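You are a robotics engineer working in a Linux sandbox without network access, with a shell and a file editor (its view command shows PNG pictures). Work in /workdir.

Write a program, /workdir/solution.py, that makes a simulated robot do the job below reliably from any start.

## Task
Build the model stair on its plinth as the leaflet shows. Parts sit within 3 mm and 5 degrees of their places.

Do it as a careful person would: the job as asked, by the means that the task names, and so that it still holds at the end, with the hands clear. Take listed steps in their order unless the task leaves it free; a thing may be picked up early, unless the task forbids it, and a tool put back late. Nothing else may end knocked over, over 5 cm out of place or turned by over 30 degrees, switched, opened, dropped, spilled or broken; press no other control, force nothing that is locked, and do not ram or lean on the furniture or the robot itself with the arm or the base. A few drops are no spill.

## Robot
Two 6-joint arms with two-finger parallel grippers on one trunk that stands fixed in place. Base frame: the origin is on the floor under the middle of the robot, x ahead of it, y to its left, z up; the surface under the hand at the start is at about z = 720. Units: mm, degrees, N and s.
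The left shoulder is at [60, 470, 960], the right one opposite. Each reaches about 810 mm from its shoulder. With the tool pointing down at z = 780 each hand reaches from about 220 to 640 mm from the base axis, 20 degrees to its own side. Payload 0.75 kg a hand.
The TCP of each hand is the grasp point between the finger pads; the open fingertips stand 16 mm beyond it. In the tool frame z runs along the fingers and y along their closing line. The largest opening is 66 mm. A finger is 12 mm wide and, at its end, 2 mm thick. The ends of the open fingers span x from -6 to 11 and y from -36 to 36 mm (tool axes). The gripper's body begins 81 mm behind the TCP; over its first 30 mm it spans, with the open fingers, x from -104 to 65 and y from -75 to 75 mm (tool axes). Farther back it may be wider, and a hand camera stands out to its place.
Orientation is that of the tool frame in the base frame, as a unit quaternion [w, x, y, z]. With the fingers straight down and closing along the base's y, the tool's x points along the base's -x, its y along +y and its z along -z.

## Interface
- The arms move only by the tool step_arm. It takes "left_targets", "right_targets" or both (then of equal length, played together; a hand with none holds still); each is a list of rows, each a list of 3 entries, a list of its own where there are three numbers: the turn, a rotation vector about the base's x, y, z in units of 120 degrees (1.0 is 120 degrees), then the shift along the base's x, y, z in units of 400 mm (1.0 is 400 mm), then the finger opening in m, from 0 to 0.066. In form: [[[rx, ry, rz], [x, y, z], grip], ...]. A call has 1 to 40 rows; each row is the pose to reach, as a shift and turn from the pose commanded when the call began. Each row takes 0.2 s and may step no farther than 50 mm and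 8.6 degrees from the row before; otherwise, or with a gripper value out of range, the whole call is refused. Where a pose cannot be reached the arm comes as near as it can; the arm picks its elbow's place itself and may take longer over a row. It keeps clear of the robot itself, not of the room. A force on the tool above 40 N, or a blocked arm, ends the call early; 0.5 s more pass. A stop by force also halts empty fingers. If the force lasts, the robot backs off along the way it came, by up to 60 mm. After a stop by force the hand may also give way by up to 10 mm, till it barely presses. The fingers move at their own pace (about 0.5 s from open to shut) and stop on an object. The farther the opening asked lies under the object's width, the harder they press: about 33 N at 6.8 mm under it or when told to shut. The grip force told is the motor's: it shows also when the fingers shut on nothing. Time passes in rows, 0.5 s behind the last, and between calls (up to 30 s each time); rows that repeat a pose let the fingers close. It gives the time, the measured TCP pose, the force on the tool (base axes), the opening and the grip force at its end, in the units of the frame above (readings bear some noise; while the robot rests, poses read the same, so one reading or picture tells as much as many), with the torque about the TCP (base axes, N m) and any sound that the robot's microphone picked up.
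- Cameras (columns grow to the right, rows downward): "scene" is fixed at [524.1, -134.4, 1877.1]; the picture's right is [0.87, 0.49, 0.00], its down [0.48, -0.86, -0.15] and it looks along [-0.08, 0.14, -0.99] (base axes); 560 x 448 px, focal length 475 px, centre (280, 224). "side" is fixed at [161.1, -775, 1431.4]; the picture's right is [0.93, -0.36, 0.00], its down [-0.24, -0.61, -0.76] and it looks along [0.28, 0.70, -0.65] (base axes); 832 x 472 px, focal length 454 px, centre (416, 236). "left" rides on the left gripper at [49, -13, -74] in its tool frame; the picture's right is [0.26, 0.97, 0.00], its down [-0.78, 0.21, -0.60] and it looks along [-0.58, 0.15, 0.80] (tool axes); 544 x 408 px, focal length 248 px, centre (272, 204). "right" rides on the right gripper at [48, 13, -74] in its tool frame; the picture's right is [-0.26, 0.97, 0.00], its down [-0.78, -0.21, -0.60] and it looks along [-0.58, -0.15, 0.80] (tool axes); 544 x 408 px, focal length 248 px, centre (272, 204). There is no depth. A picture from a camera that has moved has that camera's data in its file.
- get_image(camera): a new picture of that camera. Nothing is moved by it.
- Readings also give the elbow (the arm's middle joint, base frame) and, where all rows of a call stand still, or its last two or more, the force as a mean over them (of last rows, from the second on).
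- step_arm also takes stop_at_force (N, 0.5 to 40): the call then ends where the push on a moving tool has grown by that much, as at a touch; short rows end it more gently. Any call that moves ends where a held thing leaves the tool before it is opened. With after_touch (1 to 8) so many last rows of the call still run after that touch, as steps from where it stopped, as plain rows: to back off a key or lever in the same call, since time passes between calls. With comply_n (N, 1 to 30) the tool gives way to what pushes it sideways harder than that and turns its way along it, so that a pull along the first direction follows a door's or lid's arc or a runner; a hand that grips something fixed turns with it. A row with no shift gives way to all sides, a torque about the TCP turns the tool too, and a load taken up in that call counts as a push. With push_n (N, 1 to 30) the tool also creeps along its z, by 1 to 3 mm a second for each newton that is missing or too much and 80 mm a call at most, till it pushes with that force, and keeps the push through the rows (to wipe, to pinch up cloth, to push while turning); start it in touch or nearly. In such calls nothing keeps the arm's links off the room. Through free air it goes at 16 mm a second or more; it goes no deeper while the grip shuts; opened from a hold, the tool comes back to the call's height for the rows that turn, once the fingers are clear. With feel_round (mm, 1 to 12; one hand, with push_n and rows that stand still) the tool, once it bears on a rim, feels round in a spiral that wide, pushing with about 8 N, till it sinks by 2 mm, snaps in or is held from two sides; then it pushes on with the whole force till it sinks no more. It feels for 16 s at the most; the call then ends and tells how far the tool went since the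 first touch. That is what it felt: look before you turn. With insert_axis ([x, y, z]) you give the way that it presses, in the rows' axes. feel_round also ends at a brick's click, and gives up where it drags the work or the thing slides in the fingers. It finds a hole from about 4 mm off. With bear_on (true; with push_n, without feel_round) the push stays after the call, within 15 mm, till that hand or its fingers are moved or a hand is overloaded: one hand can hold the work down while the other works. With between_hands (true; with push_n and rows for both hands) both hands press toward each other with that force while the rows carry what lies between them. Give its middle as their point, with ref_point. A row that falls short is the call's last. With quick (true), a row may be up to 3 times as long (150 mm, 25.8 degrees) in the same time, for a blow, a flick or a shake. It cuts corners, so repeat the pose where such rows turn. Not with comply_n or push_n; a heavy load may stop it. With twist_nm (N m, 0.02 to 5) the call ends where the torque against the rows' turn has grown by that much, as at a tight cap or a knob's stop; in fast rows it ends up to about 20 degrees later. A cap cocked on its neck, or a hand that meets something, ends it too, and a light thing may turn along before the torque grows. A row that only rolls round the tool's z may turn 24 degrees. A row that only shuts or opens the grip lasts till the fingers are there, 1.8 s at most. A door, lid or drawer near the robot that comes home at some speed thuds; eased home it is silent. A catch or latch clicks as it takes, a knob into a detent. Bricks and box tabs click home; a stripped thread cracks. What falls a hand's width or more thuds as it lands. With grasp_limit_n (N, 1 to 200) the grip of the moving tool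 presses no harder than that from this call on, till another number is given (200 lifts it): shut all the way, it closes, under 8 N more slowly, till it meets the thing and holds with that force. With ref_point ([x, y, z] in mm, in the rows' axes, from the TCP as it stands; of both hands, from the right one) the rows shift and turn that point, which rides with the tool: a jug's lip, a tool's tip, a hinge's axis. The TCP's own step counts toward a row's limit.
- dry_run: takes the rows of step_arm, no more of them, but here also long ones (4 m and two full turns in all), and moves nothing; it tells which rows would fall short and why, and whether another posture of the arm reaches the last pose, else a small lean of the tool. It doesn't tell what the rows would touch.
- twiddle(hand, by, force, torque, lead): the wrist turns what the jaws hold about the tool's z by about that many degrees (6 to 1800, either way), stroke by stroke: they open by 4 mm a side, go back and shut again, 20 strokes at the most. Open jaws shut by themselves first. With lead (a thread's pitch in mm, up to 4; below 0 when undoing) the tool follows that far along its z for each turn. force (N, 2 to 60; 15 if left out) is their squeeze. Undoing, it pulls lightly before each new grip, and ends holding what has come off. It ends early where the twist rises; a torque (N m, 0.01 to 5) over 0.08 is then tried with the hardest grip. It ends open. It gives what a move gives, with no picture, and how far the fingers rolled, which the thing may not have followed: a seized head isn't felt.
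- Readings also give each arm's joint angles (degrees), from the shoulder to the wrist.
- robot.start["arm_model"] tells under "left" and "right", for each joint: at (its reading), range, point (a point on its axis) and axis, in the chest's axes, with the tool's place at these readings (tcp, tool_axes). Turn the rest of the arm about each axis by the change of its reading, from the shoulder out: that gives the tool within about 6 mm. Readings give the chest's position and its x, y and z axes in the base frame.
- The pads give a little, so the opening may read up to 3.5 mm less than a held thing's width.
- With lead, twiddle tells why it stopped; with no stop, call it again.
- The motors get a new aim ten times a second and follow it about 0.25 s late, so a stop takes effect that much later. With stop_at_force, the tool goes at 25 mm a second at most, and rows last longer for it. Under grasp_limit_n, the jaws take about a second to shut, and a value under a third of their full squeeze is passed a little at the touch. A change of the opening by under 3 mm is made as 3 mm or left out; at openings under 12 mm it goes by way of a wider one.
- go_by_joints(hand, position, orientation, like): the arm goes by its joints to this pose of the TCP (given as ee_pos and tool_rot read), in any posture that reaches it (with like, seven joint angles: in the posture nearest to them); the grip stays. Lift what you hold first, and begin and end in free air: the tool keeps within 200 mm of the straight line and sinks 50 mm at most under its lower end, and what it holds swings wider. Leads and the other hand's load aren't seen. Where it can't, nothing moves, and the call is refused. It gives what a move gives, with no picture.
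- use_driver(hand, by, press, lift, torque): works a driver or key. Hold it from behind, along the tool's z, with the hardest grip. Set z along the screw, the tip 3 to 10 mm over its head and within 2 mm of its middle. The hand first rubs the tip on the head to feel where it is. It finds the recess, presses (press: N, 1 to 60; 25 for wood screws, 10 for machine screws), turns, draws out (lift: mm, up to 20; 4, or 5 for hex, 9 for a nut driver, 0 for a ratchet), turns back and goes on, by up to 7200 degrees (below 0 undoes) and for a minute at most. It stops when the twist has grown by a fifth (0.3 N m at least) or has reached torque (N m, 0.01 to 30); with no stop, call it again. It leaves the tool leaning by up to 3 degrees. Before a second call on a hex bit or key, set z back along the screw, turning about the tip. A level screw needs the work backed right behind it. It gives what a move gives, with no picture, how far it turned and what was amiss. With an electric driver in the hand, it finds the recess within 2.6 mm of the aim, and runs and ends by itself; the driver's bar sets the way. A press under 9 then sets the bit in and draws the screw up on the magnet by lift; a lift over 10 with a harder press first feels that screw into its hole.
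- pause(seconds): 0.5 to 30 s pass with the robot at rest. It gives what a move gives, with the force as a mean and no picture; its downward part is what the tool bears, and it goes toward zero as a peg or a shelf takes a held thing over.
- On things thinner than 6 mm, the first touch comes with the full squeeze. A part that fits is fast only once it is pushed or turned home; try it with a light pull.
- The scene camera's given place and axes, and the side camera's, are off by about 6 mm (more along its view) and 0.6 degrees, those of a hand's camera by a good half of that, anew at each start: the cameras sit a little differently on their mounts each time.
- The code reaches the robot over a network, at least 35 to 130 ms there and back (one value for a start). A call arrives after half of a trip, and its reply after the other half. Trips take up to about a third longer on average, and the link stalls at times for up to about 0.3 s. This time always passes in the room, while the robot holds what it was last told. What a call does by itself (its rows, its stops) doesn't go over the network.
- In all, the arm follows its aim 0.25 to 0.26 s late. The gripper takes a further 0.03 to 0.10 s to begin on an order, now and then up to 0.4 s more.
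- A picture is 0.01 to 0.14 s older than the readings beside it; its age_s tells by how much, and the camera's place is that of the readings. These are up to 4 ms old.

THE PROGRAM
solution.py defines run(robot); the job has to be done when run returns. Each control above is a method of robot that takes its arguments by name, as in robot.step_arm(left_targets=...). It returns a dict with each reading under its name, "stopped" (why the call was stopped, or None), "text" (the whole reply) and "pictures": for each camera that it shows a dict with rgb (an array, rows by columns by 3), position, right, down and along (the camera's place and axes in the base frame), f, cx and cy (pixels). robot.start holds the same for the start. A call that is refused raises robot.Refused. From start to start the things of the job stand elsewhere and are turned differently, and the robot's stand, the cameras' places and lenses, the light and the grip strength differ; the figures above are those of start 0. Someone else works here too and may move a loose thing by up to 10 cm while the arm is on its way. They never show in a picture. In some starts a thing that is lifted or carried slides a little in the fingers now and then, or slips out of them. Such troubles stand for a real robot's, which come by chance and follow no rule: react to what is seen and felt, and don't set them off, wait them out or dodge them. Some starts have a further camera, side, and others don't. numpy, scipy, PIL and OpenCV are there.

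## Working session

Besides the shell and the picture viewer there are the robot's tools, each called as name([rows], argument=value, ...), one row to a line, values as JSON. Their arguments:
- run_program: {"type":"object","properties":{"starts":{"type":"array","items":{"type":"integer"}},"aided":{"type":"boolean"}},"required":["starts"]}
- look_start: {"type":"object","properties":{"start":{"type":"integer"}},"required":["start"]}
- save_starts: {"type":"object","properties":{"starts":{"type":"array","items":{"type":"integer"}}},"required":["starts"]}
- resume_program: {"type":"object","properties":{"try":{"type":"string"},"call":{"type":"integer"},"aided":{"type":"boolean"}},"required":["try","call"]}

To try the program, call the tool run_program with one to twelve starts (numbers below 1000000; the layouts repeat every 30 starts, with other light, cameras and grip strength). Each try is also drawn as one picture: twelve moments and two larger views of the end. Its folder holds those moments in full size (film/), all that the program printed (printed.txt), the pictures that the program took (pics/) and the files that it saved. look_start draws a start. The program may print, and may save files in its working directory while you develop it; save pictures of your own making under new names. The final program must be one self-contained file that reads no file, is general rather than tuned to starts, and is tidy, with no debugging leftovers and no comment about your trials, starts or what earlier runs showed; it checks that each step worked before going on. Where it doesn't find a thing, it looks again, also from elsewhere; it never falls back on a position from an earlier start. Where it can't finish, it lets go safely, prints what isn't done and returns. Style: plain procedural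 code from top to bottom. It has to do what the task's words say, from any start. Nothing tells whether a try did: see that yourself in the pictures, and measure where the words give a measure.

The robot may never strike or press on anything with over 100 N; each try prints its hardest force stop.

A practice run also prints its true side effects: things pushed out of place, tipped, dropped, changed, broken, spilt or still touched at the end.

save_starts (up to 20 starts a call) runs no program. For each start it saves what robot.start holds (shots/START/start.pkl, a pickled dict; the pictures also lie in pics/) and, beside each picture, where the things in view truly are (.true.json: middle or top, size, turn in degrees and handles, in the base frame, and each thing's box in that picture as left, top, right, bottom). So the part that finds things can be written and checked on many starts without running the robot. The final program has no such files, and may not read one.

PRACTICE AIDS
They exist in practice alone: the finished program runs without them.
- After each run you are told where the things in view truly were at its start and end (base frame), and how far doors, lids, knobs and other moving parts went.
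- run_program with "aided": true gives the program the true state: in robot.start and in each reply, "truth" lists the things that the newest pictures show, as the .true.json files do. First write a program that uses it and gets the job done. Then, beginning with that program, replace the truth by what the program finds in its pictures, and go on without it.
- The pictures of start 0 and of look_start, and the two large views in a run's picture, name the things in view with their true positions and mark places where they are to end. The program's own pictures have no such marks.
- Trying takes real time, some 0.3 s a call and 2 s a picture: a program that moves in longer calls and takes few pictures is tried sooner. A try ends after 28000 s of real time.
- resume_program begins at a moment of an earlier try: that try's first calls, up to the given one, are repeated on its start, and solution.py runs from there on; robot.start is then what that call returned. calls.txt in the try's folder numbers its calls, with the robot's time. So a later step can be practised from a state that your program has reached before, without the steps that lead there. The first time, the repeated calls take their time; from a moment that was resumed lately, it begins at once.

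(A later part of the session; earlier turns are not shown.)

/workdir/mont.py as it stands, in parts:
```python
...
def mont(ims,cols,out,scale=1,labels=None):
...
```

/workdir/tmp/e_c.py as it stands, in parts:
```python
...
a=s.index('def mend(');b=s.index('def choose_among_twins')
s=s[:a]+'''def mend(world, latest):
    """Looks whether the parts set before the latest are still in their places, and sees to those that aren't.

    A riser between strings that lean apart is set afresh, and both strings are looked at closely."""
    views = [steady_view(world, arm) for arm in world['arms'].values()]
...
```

View /workdir/tmp/a.png

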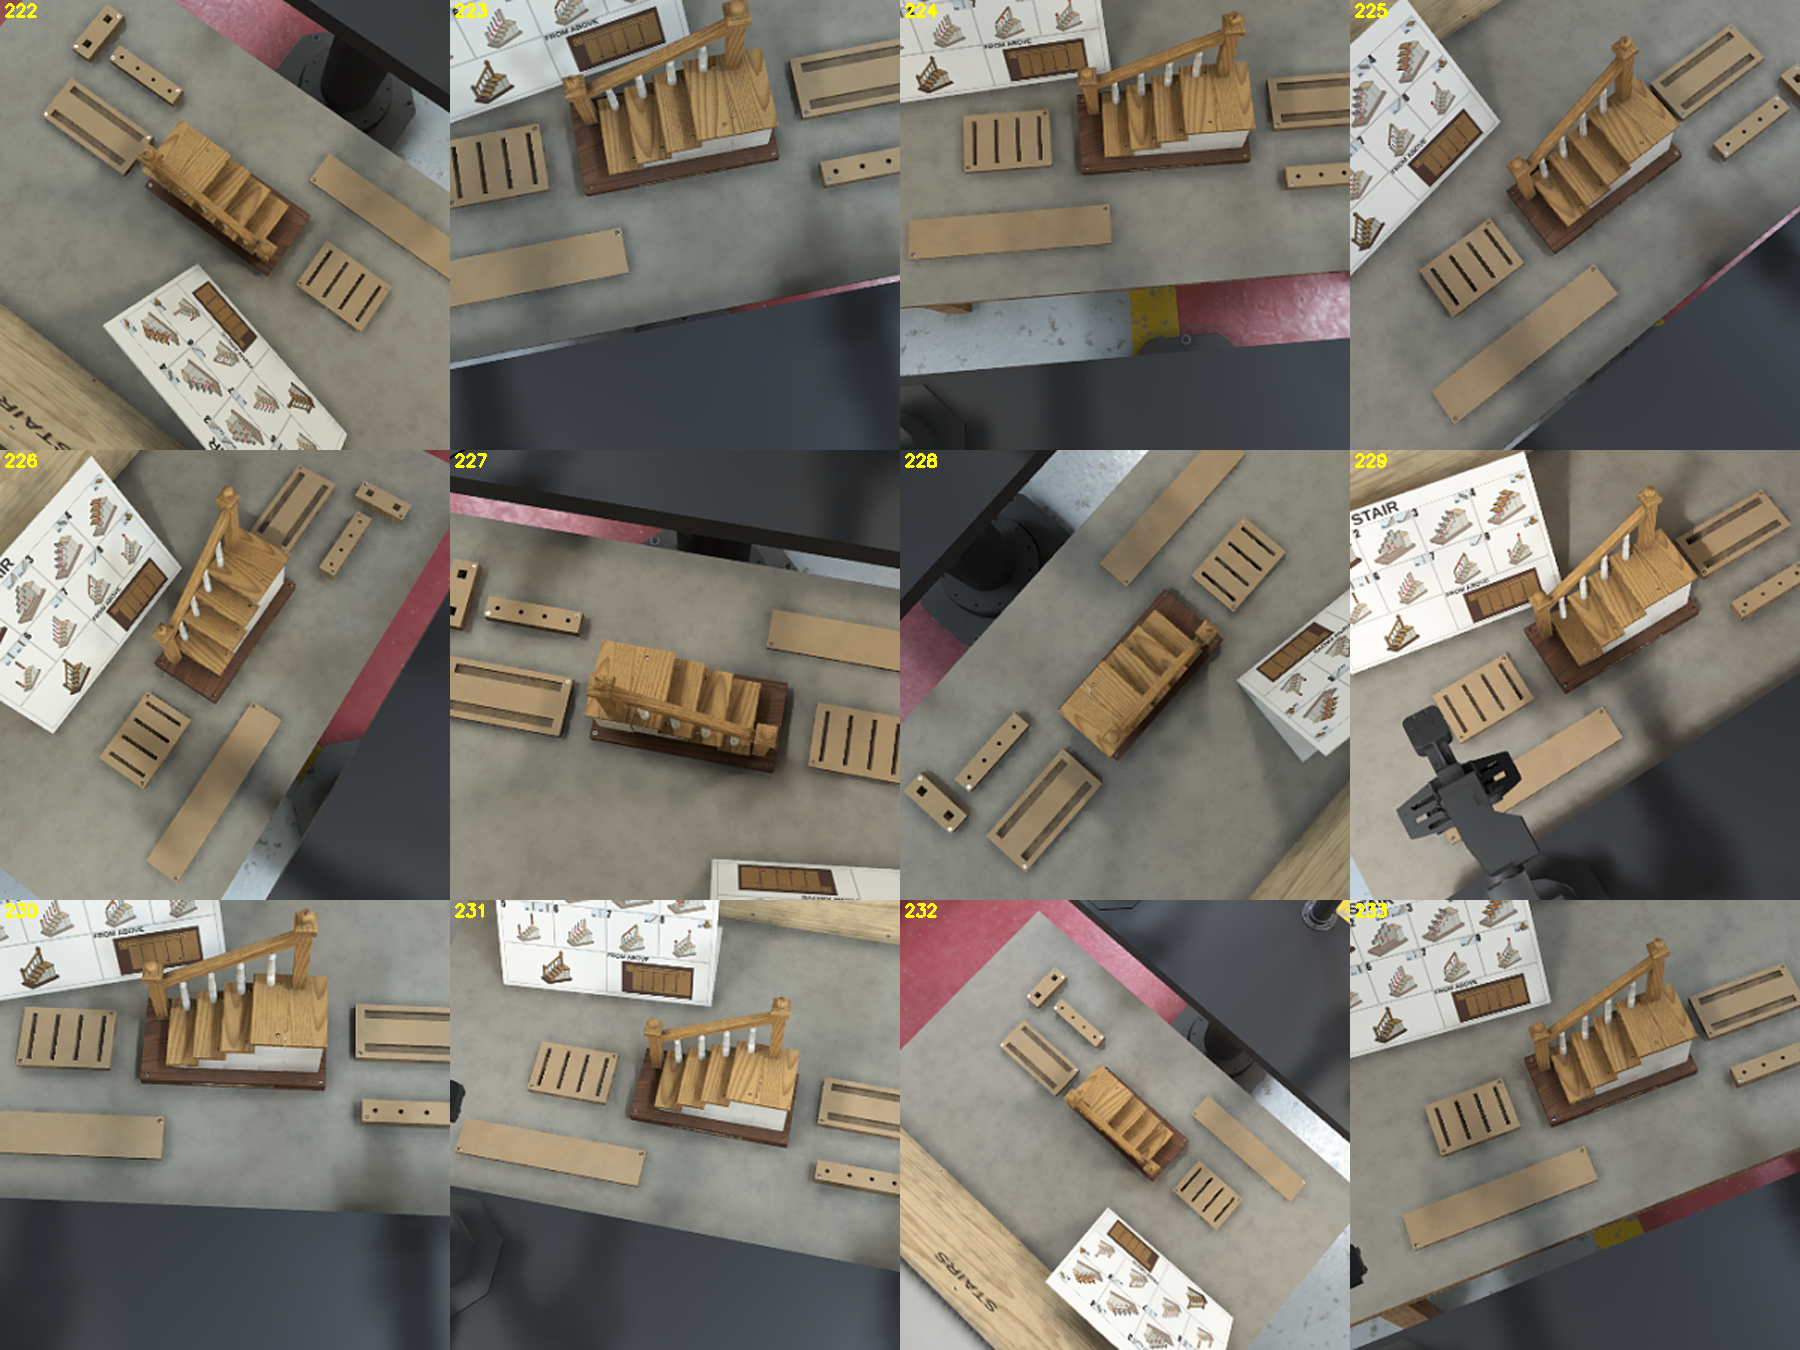

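View /workdir/tmp/b.png

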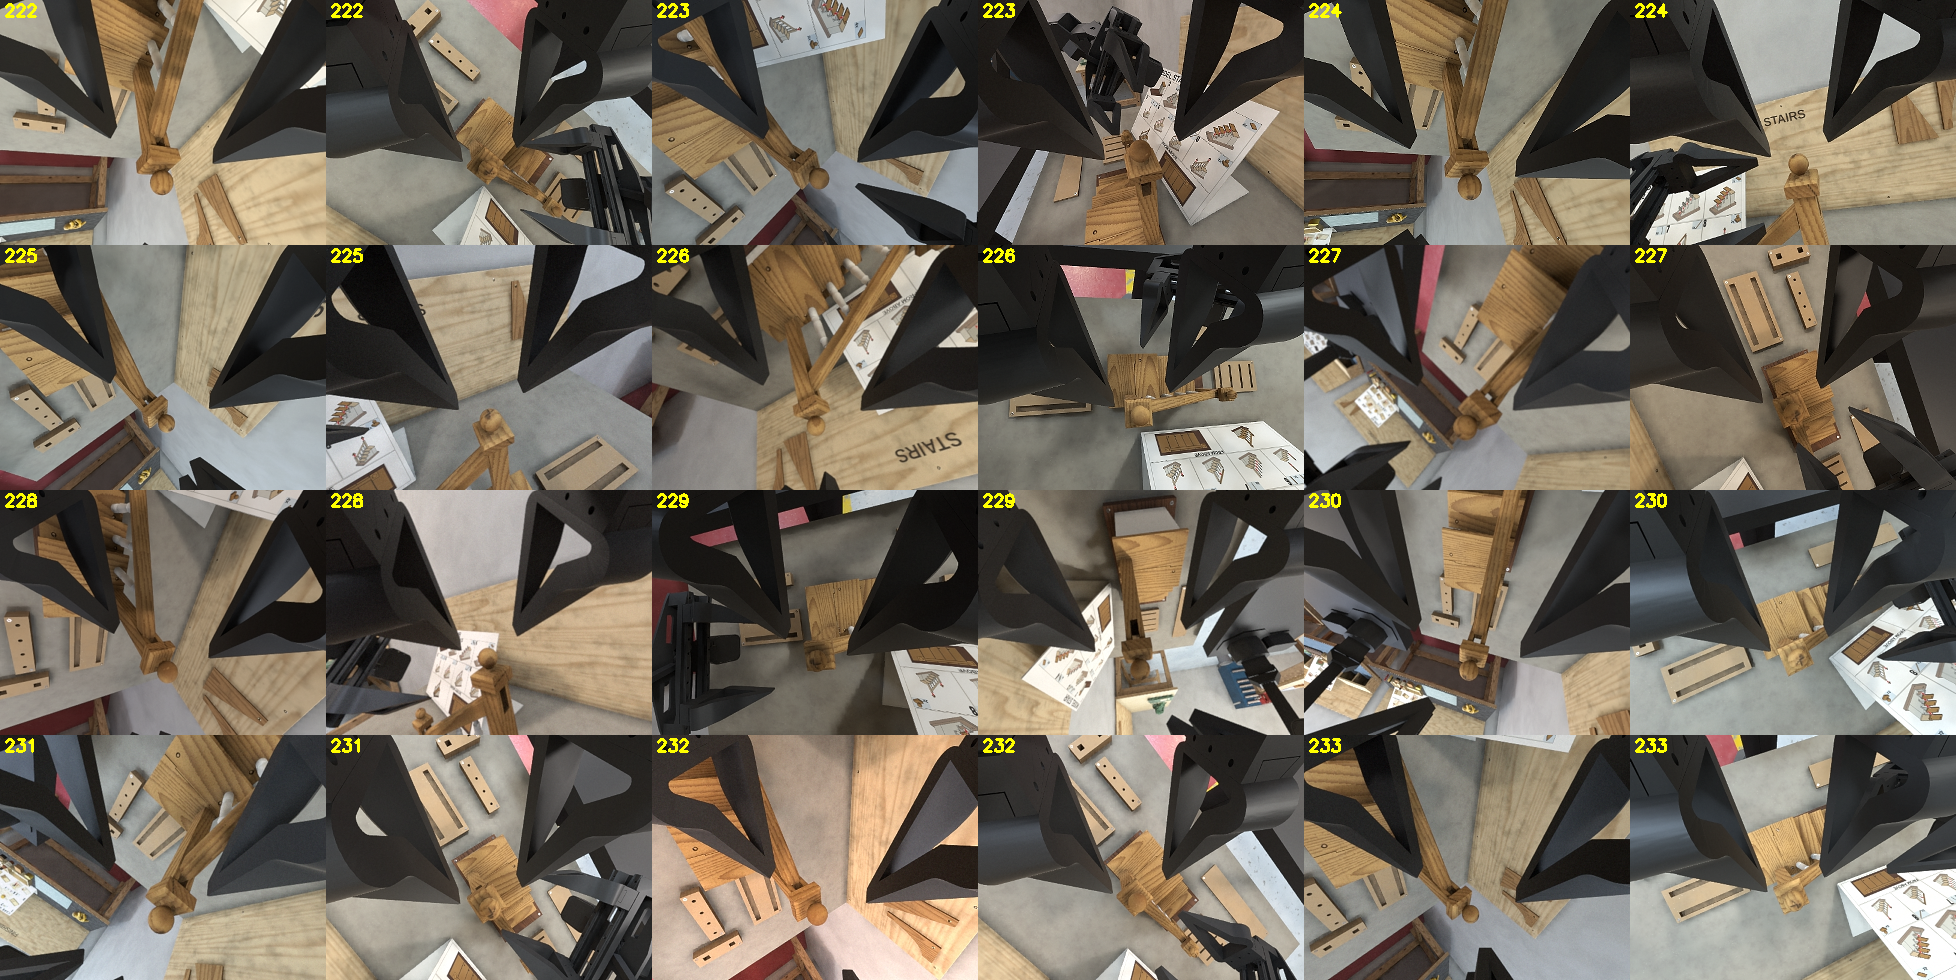

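View /workdir/runs/062_start229/film.png

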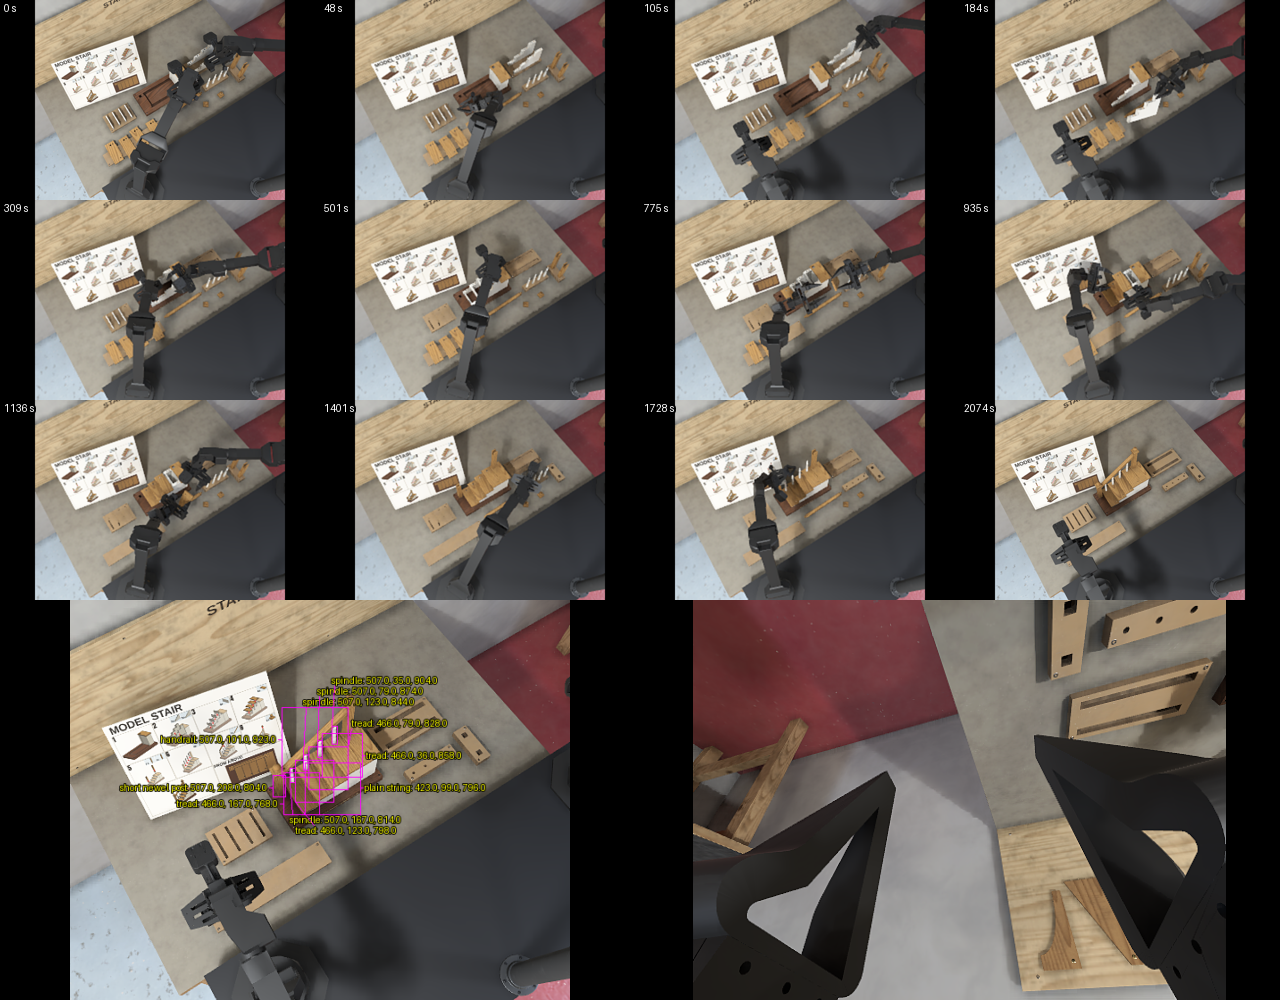

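```bash
cd /workdir && head -c 1500 runs/062_start229/calls.txt; echo; awk '{print $1, $2, $3, $4}' runs/062_start229/calls.txt | awk '{print $NF}' | sort | uniq -c | sort -rn | head; for s in runs/062_start*; do echo $s $(grep -c go_by_joints $s/calls.txt) $(ls $s/pics | grep -c 'scene.png') $(ls $s/pics | grep 'scene.png' | tr '\n' ' '); done; grep -n -B3 -A3 go_by_joints runs/062_start229/calls.txt | cut -c1-220 | tail -12
```

```text
1 2.4 s go_by_joints
2 6.6 s step_arm
3 7.5 s go_by_joints
4 11.8 s step_arm
5 11.8 s get_image
6 12.6 s get_image
7 28.4 s step_arm
8 28.4 s get_image
9 34.6 s step_arm
10 34.7 s get_image
11 40.4 s step_arm
12 40.5 s get_image
13 48.1 s step_arm
14 48.2 s get_image
15 55.5 s step_arm
16 61.2 s step_arm
17 61.3 s get_image
18 68.2 s step_arm
19 68.3 s get_image
20 76.0 s step_arm
21 76.0 s get_image
22 81.4 s step_arm
23 81.4 s get_image
24 89.6 s step_arm
25 97.7 s step_arm
26 102.5 s step_arm
27 102.5 s get_image
28 105.0 s step_arm
29 106.5 s step_arm
30 106.6 s get_image
31 108.3 s step_arm
32 109.9 s step_arm
33 111.5 s step_arm
34 113.1 s step_arm
35 114.4 s step_arm
36 116.6 s step_arm
37 116.7 s get_image
38 126.2 s step_arm
39 131.3 s step_arm
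40 131.4 s get_image
41 131.5 s get_image
42 135.6 s step_arm
43 135.6 s get_image
44 135.7 s get_image
45 137.8 s step_arm
46 139.7 s step_arm
47 139.8 s get_image
48 139.8 s get_image
49 142.0 s step_arm
50 142.1 s get_image
51 142.3 s get_image
52 144.3 s step_arm
53 146.9 s step_arm
54 148.7 s step_arm
55 148.7 s get_image
56 148.8 s get_image
57 149.5 s get_image
58 149.9 s get_image
59 156.2 s step_arm
60 157.5 s step_arm
61 162.0 s step_arm
62 162.1 s get_image
63 164.6 s step_arm
64 164.6 s get_image
65 166.3 s step_arm
66 167.9 s step_arm
67 169.5 s step_arm
68 171.1 s step_arm
69 172.4 s step_arm
70 174.6 s step_arm
71 174.7 s get_image
72 182.6 s step_arm
73 182.7 s get_image
74 184.4 s step_arm
75 190.4 s step_arm

    621 step_arm
    437 get_image
      3 go_by_joints
runs/062_start222 2 3 000_scene.png 006_scene.png 007_scene.png
runs/062_start223 2 3 000_scene.png 006_scene.png 007_scene.png
runs/062_start224 3 4 000_scene.png 007_scene.png 008_scene.png 125_scene.png
runs/062_start225 2 3 000_scene.png 006_scene.png 007_scene.png
runs/062_start226 3 5 000_scene.png 006_scene.png 007_scene.png 057_scene.png 611_scene.png
runs/062_start227 4 5 000_scene.png 007_scene.png 008_scene.png 494_scene.png 928_scene.png
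runs/062_start228 2 3 000_scene.png 007_scene.png 008_scene.png
runs/062_start229 3 5 000_scene.png 007_scene.png 008_scene.png 465_scene.png 525_scene.png
runs/062_start230 2 3 000_scene.png 006_scene.png 007_scene.png
runs/062_start231 5 6 000_scene.png 007_scene.png 008_scene.png 387_scene.png 958_scene.png 975_scene.png
runs/062_start232 2 3 000_scene.png 006_scene.png 007_scene.png
runs/062_start233 3 4 000_scene.png 006_scene.png 007_scene.png 566_scene.png
3:3 7.5 s go_by_joints
4-4 11.8 s step_arm
5-5 11.8 s get_image
6-6 12.6 s get_image
--
539-539 1087.0 s step_arm
540-540 1087.1 s get_image
541-541 1088.6 s step_arm
542:542 1089.4 s go_by_joints
543-543 1092.2 s step_arm
544-544 1096.9 s step_arm
545-545 1098.1 s step_arm
```

```bash
cd /workdir && for s in 224 226 227 229 231 233; do echo "== $s"; grep go_by_joints runs/062_start$s/calls.txt | tail -n +3; done; ls runs/062_start229/pics | grep png | awk -F_ '$1>=450 && $1<=560' | tr '\n' ' '; cat runs/062_start229/pics/525_scene.json | head -c 600; cat mont.py | head -40
```

```text
== 224
98 239.3 s go_by_joints
== 226
38 128.3 s go_by_joints
== 227
445 849.2 s go_by_joints
859 1668.8 s go_by_joints
== 229
542 1089.4 s go_by_joints
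== 231
340 678.9 s go_by_joints
899 1447.1 s go_by_joints
916 1503.0 s go_by_joints
== 233
515 947.6 s go_by_joints
451_left.png 452_right.png 454_left.png 455_right.png 459_left.png 460_right.png 461_left.png 462_right.png 465_scene.png 467_left.png 469_left.png 472_left.png 474_left.png 479_left.png 482_left.png 485_right.png 489_right.png 497_right.png 504_right.png 505_left.png 507_right.png 508_left.png 511_right.png 512_left.png 514_right.png 515_left.png 519_right.png 520_left.png 521_left.png 522_right.png 525_scene.png 527_left.png 530_left.png 532_left.png 542_left.png 545_left.png 549_left.png {"position": [-46.7, 427.2, 2145.1], "right": [-0.537, -0.8436, 0.0], "down": [-0.7824, 0.4981, -0.3739], "along": [0.3154, -0.2008, -0.9275], "f": 615.4, "cx": 280.0, "cy": 224.0, "age_s": 0.086}import sys,numpy as np,cv2
from PIL import Image
def mont(ims,cols,out,scale=1,labels=None):
    ims=[cv2.resize(np.ascontiguousarray(i),None,fx=scale,fy=scale,interpolation=cv2.INTER_CUBIC) if scale!=1 else np.ascontiguousarray(i).copy() for i in ims]
    H=max(i.shape[0] for i in ims);W=max(i.shape[1] for i in ims)
    rows=(len(ims)+cols-1)//cols
    M=np.zeros((H*rows,W*cols,3),np.uint8)
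    for k,i in enumerate(ims):
        if labels: cv2.putText(i,str(labels[k]),(4,16),0,.55,(255,255,0),2)
        M[k//cols*H:k//cols*H+i.shape[0],k%cols*W:k%cols*W+i.shape[1]]=i
    Image.fromarray(M).save(out)
if __name__=='__main__':
    cols=int(sys.argv[1]);scale=float(sys.argv[2]);rot=sys.argv[3]=='r'
    fs=sys.argv[4:]
    ims=[np.array(Image.open(f).convert('RGB')) for f in fs]
    if rot: ims=[i[::-1,::-1] for i in ims]
    mont(ims,cols,'/workdir/tmp/a.png',scale,[f.split('/')[-1][:-4] for f in fs])
```

```bash
cd /workdir && cat > tmp/stops.py <<'E'
import sys,glob,os; sys.path.insert(0,'/workdir')
from mont import *
ims=[];lab=[]
for d in sorted(glob.glob('/workdir/runs/%s_*'%sys.argv[1])):
    calls=[l.split() for l in open(d+'/calls.txt')]
    pics=sorted([f for f in glob.glob(d+'/pics/*.png') if not os.path.basename(f).startswith('000')],key=lambda f:int(os.path.basename(f).split('_')[0]))
    gi=[int(c[0]) for c in calls if c[-1]=='get_image']
    assert len(gi)==len(pics),(d,len(gi),len(pics))
    for c in [c for c in calls if c[-1]=='go_by_joints'][2:]:
        k=np.searchsorted(gi,int(c[0]))
        print(d[-3:],c[:2],[(gi[j],os.path.basename(pics[j])) for j in range(k-2,k+3)])
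        for j in (k-1,k,k+1,k+2):
            im=np.array(Image.open(pics[j]).convert('RGB'))
            ims.append(cv2.resize(im,(480,360)));lab.append('%s call %d %s'%(d[-3:],gi[j],os.path.basename(pics[j])[:-4]))
mont(ims[:20],4,'/workdir/tmp/a.png',1,lab[:20]);mont(ims[20:],4,'/workdir/tmp/b.png',1,lab[20:])
E
OMP_NUM_THREADS=1 python3 tmp/stops.py 062
```

```text
224 ['98', '239.3'] [(89, '113_right.png'), (91, '115_right.png'), (100, '125_scene.png'), (103, '128_right.png'), (105, '131_right.png')]
226 ['38', '128.3'] [(31, '043_right.png'), (36, '049_right.png'), (39, '053_left.png'), (40, '054_right.png'), (42, '057_scene.png')]
227 ['445', '849.2'] [(437, '484_left.png'), (443, '490_left.png'), (447, '494_scene.png'), (450, '497_left.png'), (452, '499_left.png')]
227 ['859', '1668.8'] [(851, '910_left.png'), (857, '916_left.png'), (860, '919_left.png'), (861, '920_right.png'), (864, '923_left.png')]
229 ['542', '1089.4'] [(537, '588_left.png'), (540, '591_left.png'), (546, '597_left.png'), (549, '600_left.png'), (553, '604_left.png')]
231 ['340', '678.9'] [(331, '374_left.png'), (337, '380_left.png'), (341, '384_left.png'), (342, '385_right.png'), (344, '387_scene.png')]
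231 ['899', '1447.1'] [(892, '949_left.png'), (897, '954_left.png'), (901, '958_scene.png'), (904, '961_left.png'), (906, '963_left.png')]
231 ['916', '1503.0'] [(909, '966_left.png'), (911, '968_left.png'), (918, '975_scene.png'), (921, '978_left.png'), (923, '980_left.png')]
233 ['515', '947.6'] [(506, '555_left.png'), (513, '562_left.png'), (517, '566_scene.png'), (520, '569_left.png'), (522, '571_left.png')]
```

View /workdir/tmp/a.png

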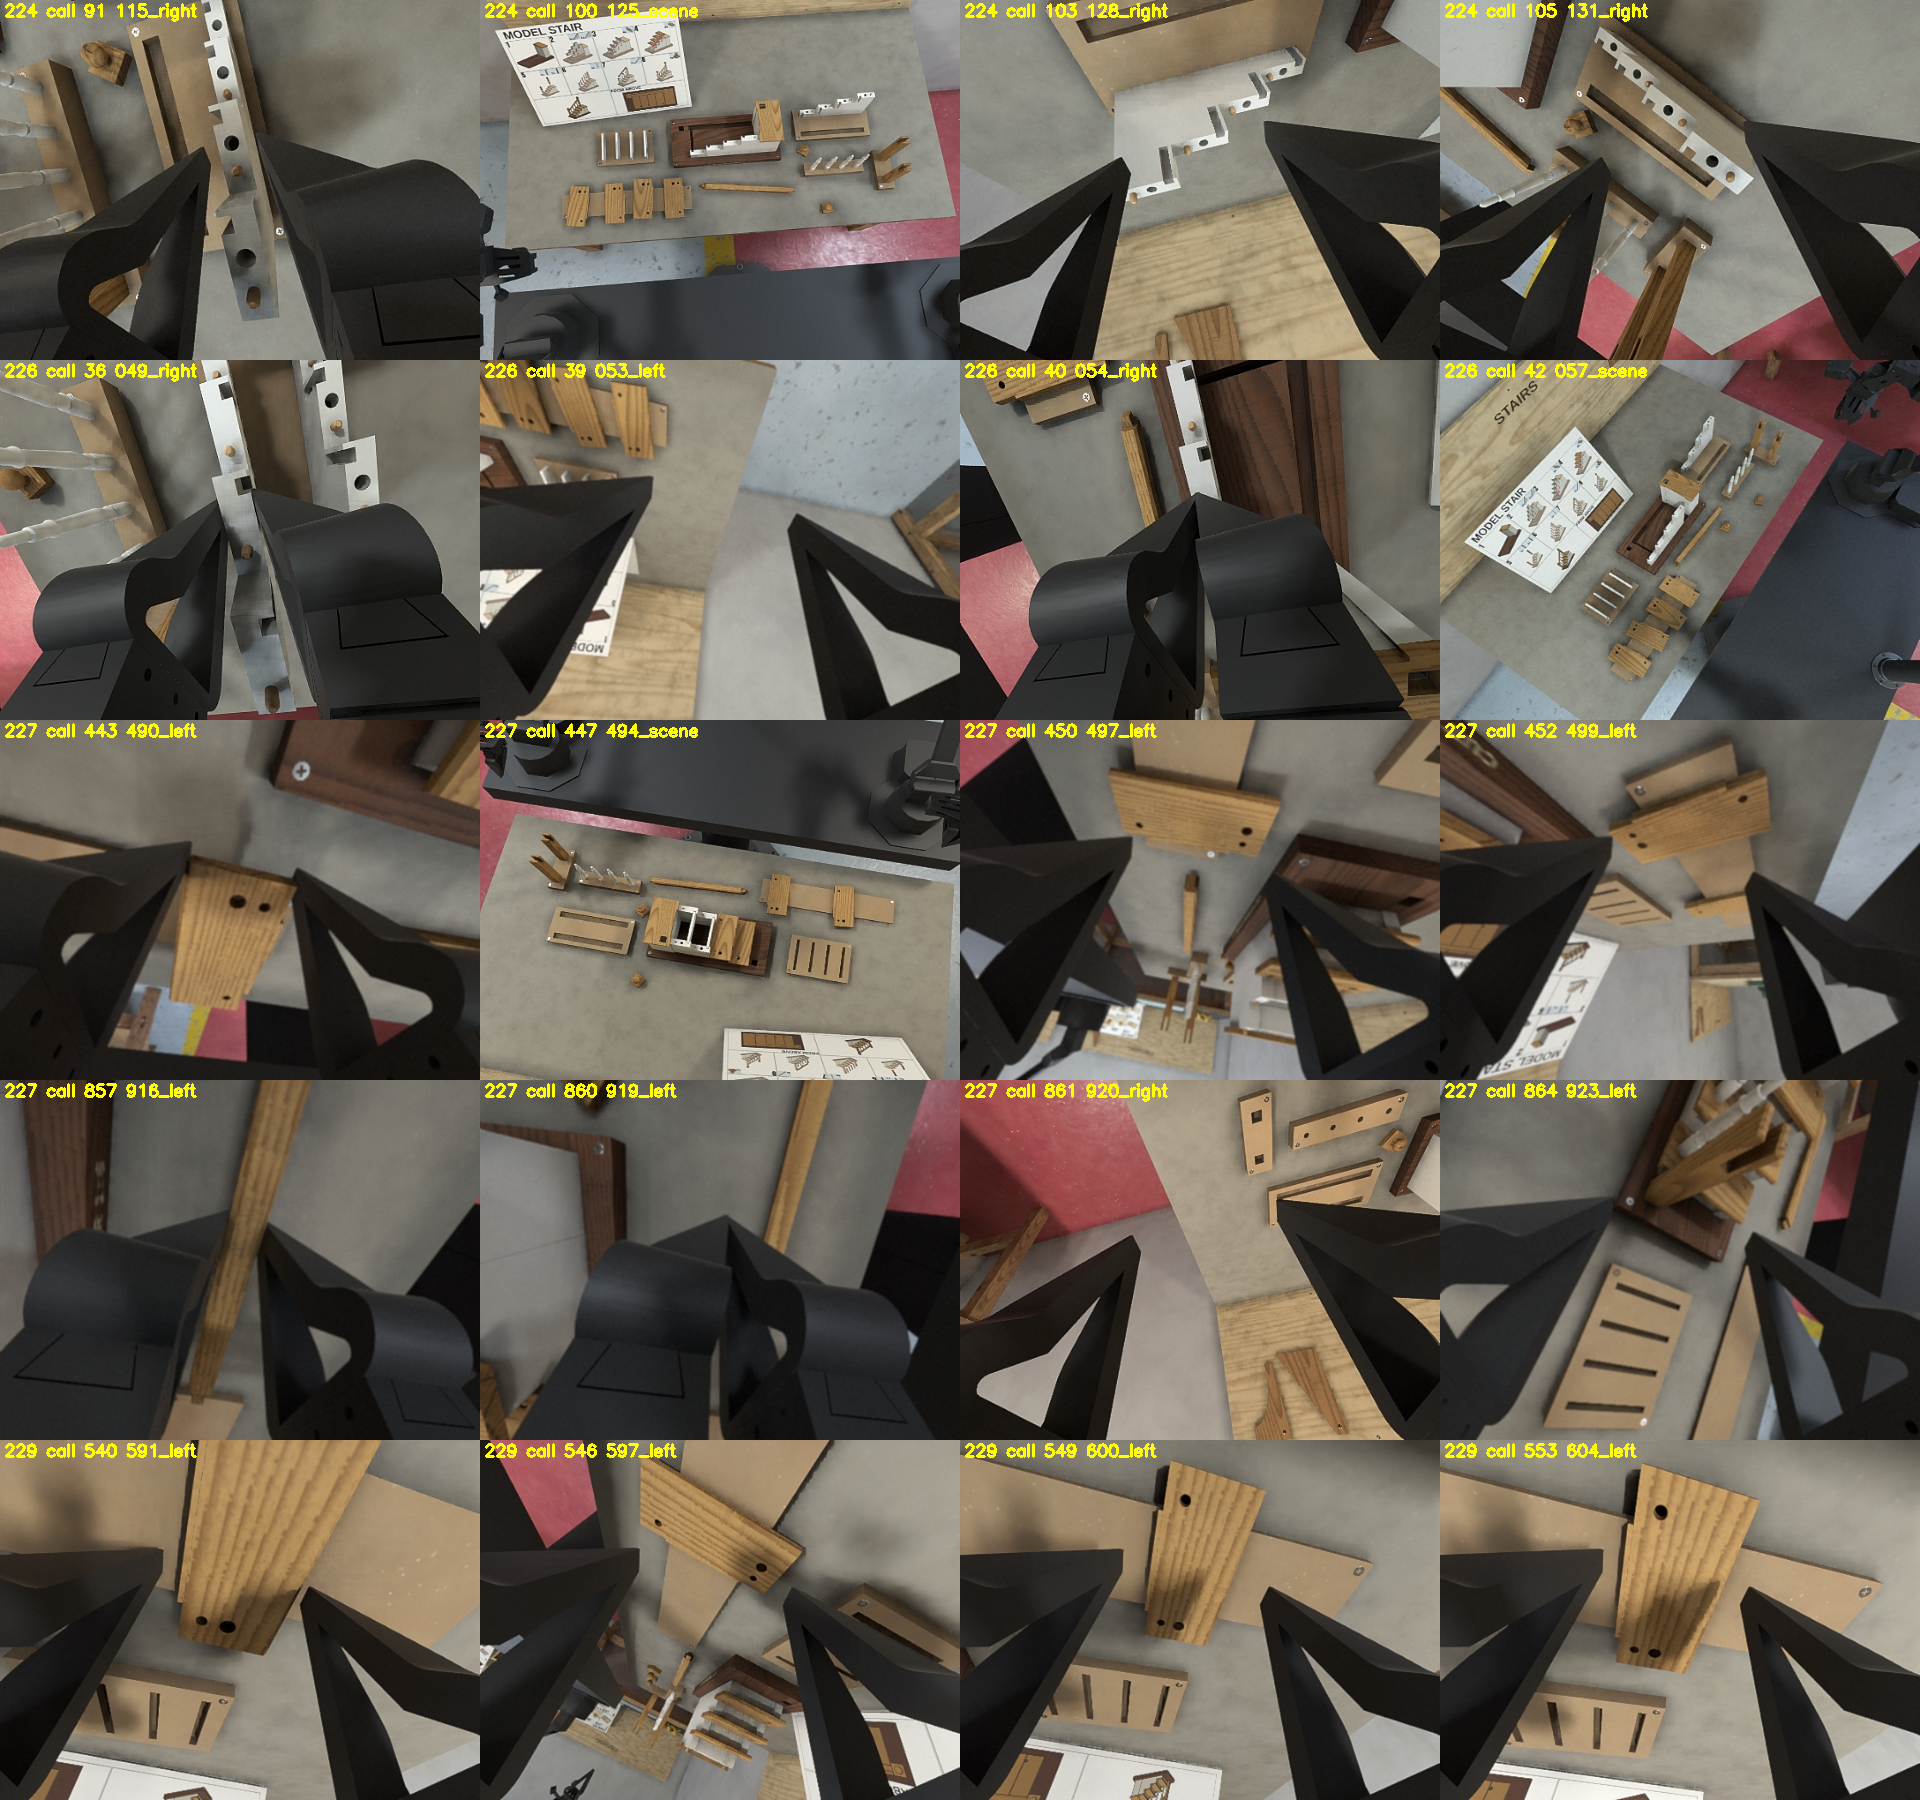

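View /workdir/tmp/b.png

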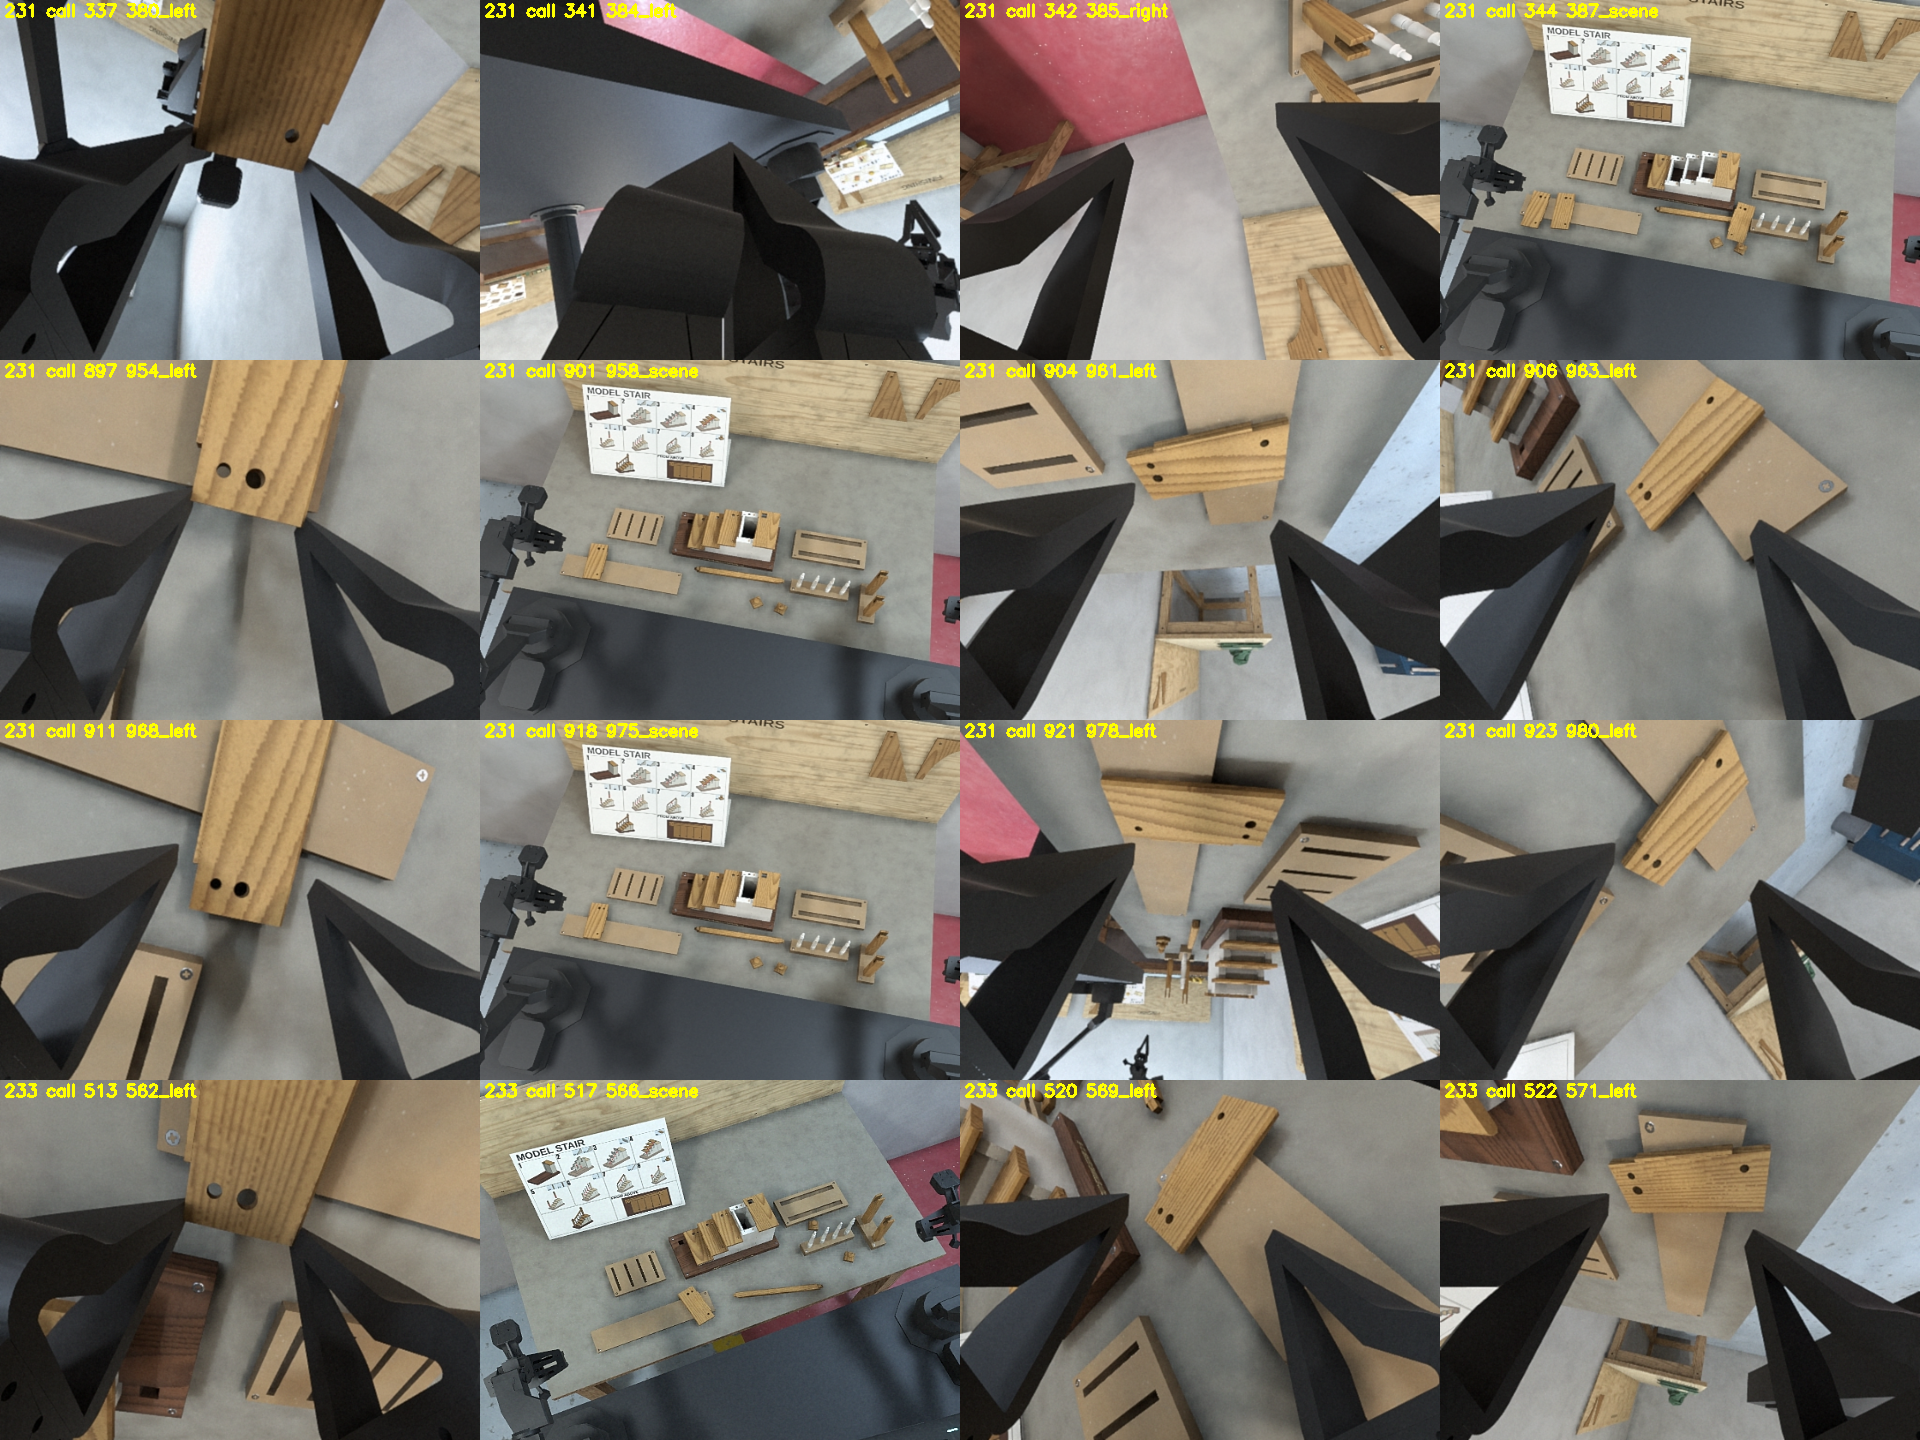

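```bash
cd /workdir && P=runs/062_start229/pics; Q=runs/062_start226/pics; ls $Q | grep png | awk -F_ '$1>=595 && $1<=620' | tr '\n' ' '; A=$(ls $Q | grep png | awk -F_ '$1>=590 && $1<611' | tail -2 | sed "s#^#$Q/#"); B=$(ls $Q | grep png | awk -F_ '$1>611' | head -1 | sed "s#^#$Q/#"); python3 mont.py 4 0.85 n $P/455_right.png $P/460_right.png $P/465_scene.png $P/467_left.png $P/515_left.png $P/520_left.png $P/525_scene.png $P/527_left.png $A $Q/611_scene.png $B
```

```text
595_right.png 596_left.png 598_right.png 599_left.png 603_right.png 604_left.png 605_left.png 606_right.png 609_left.png 611_scene.png 613_left.png 616_left.png 619_left.png 
```

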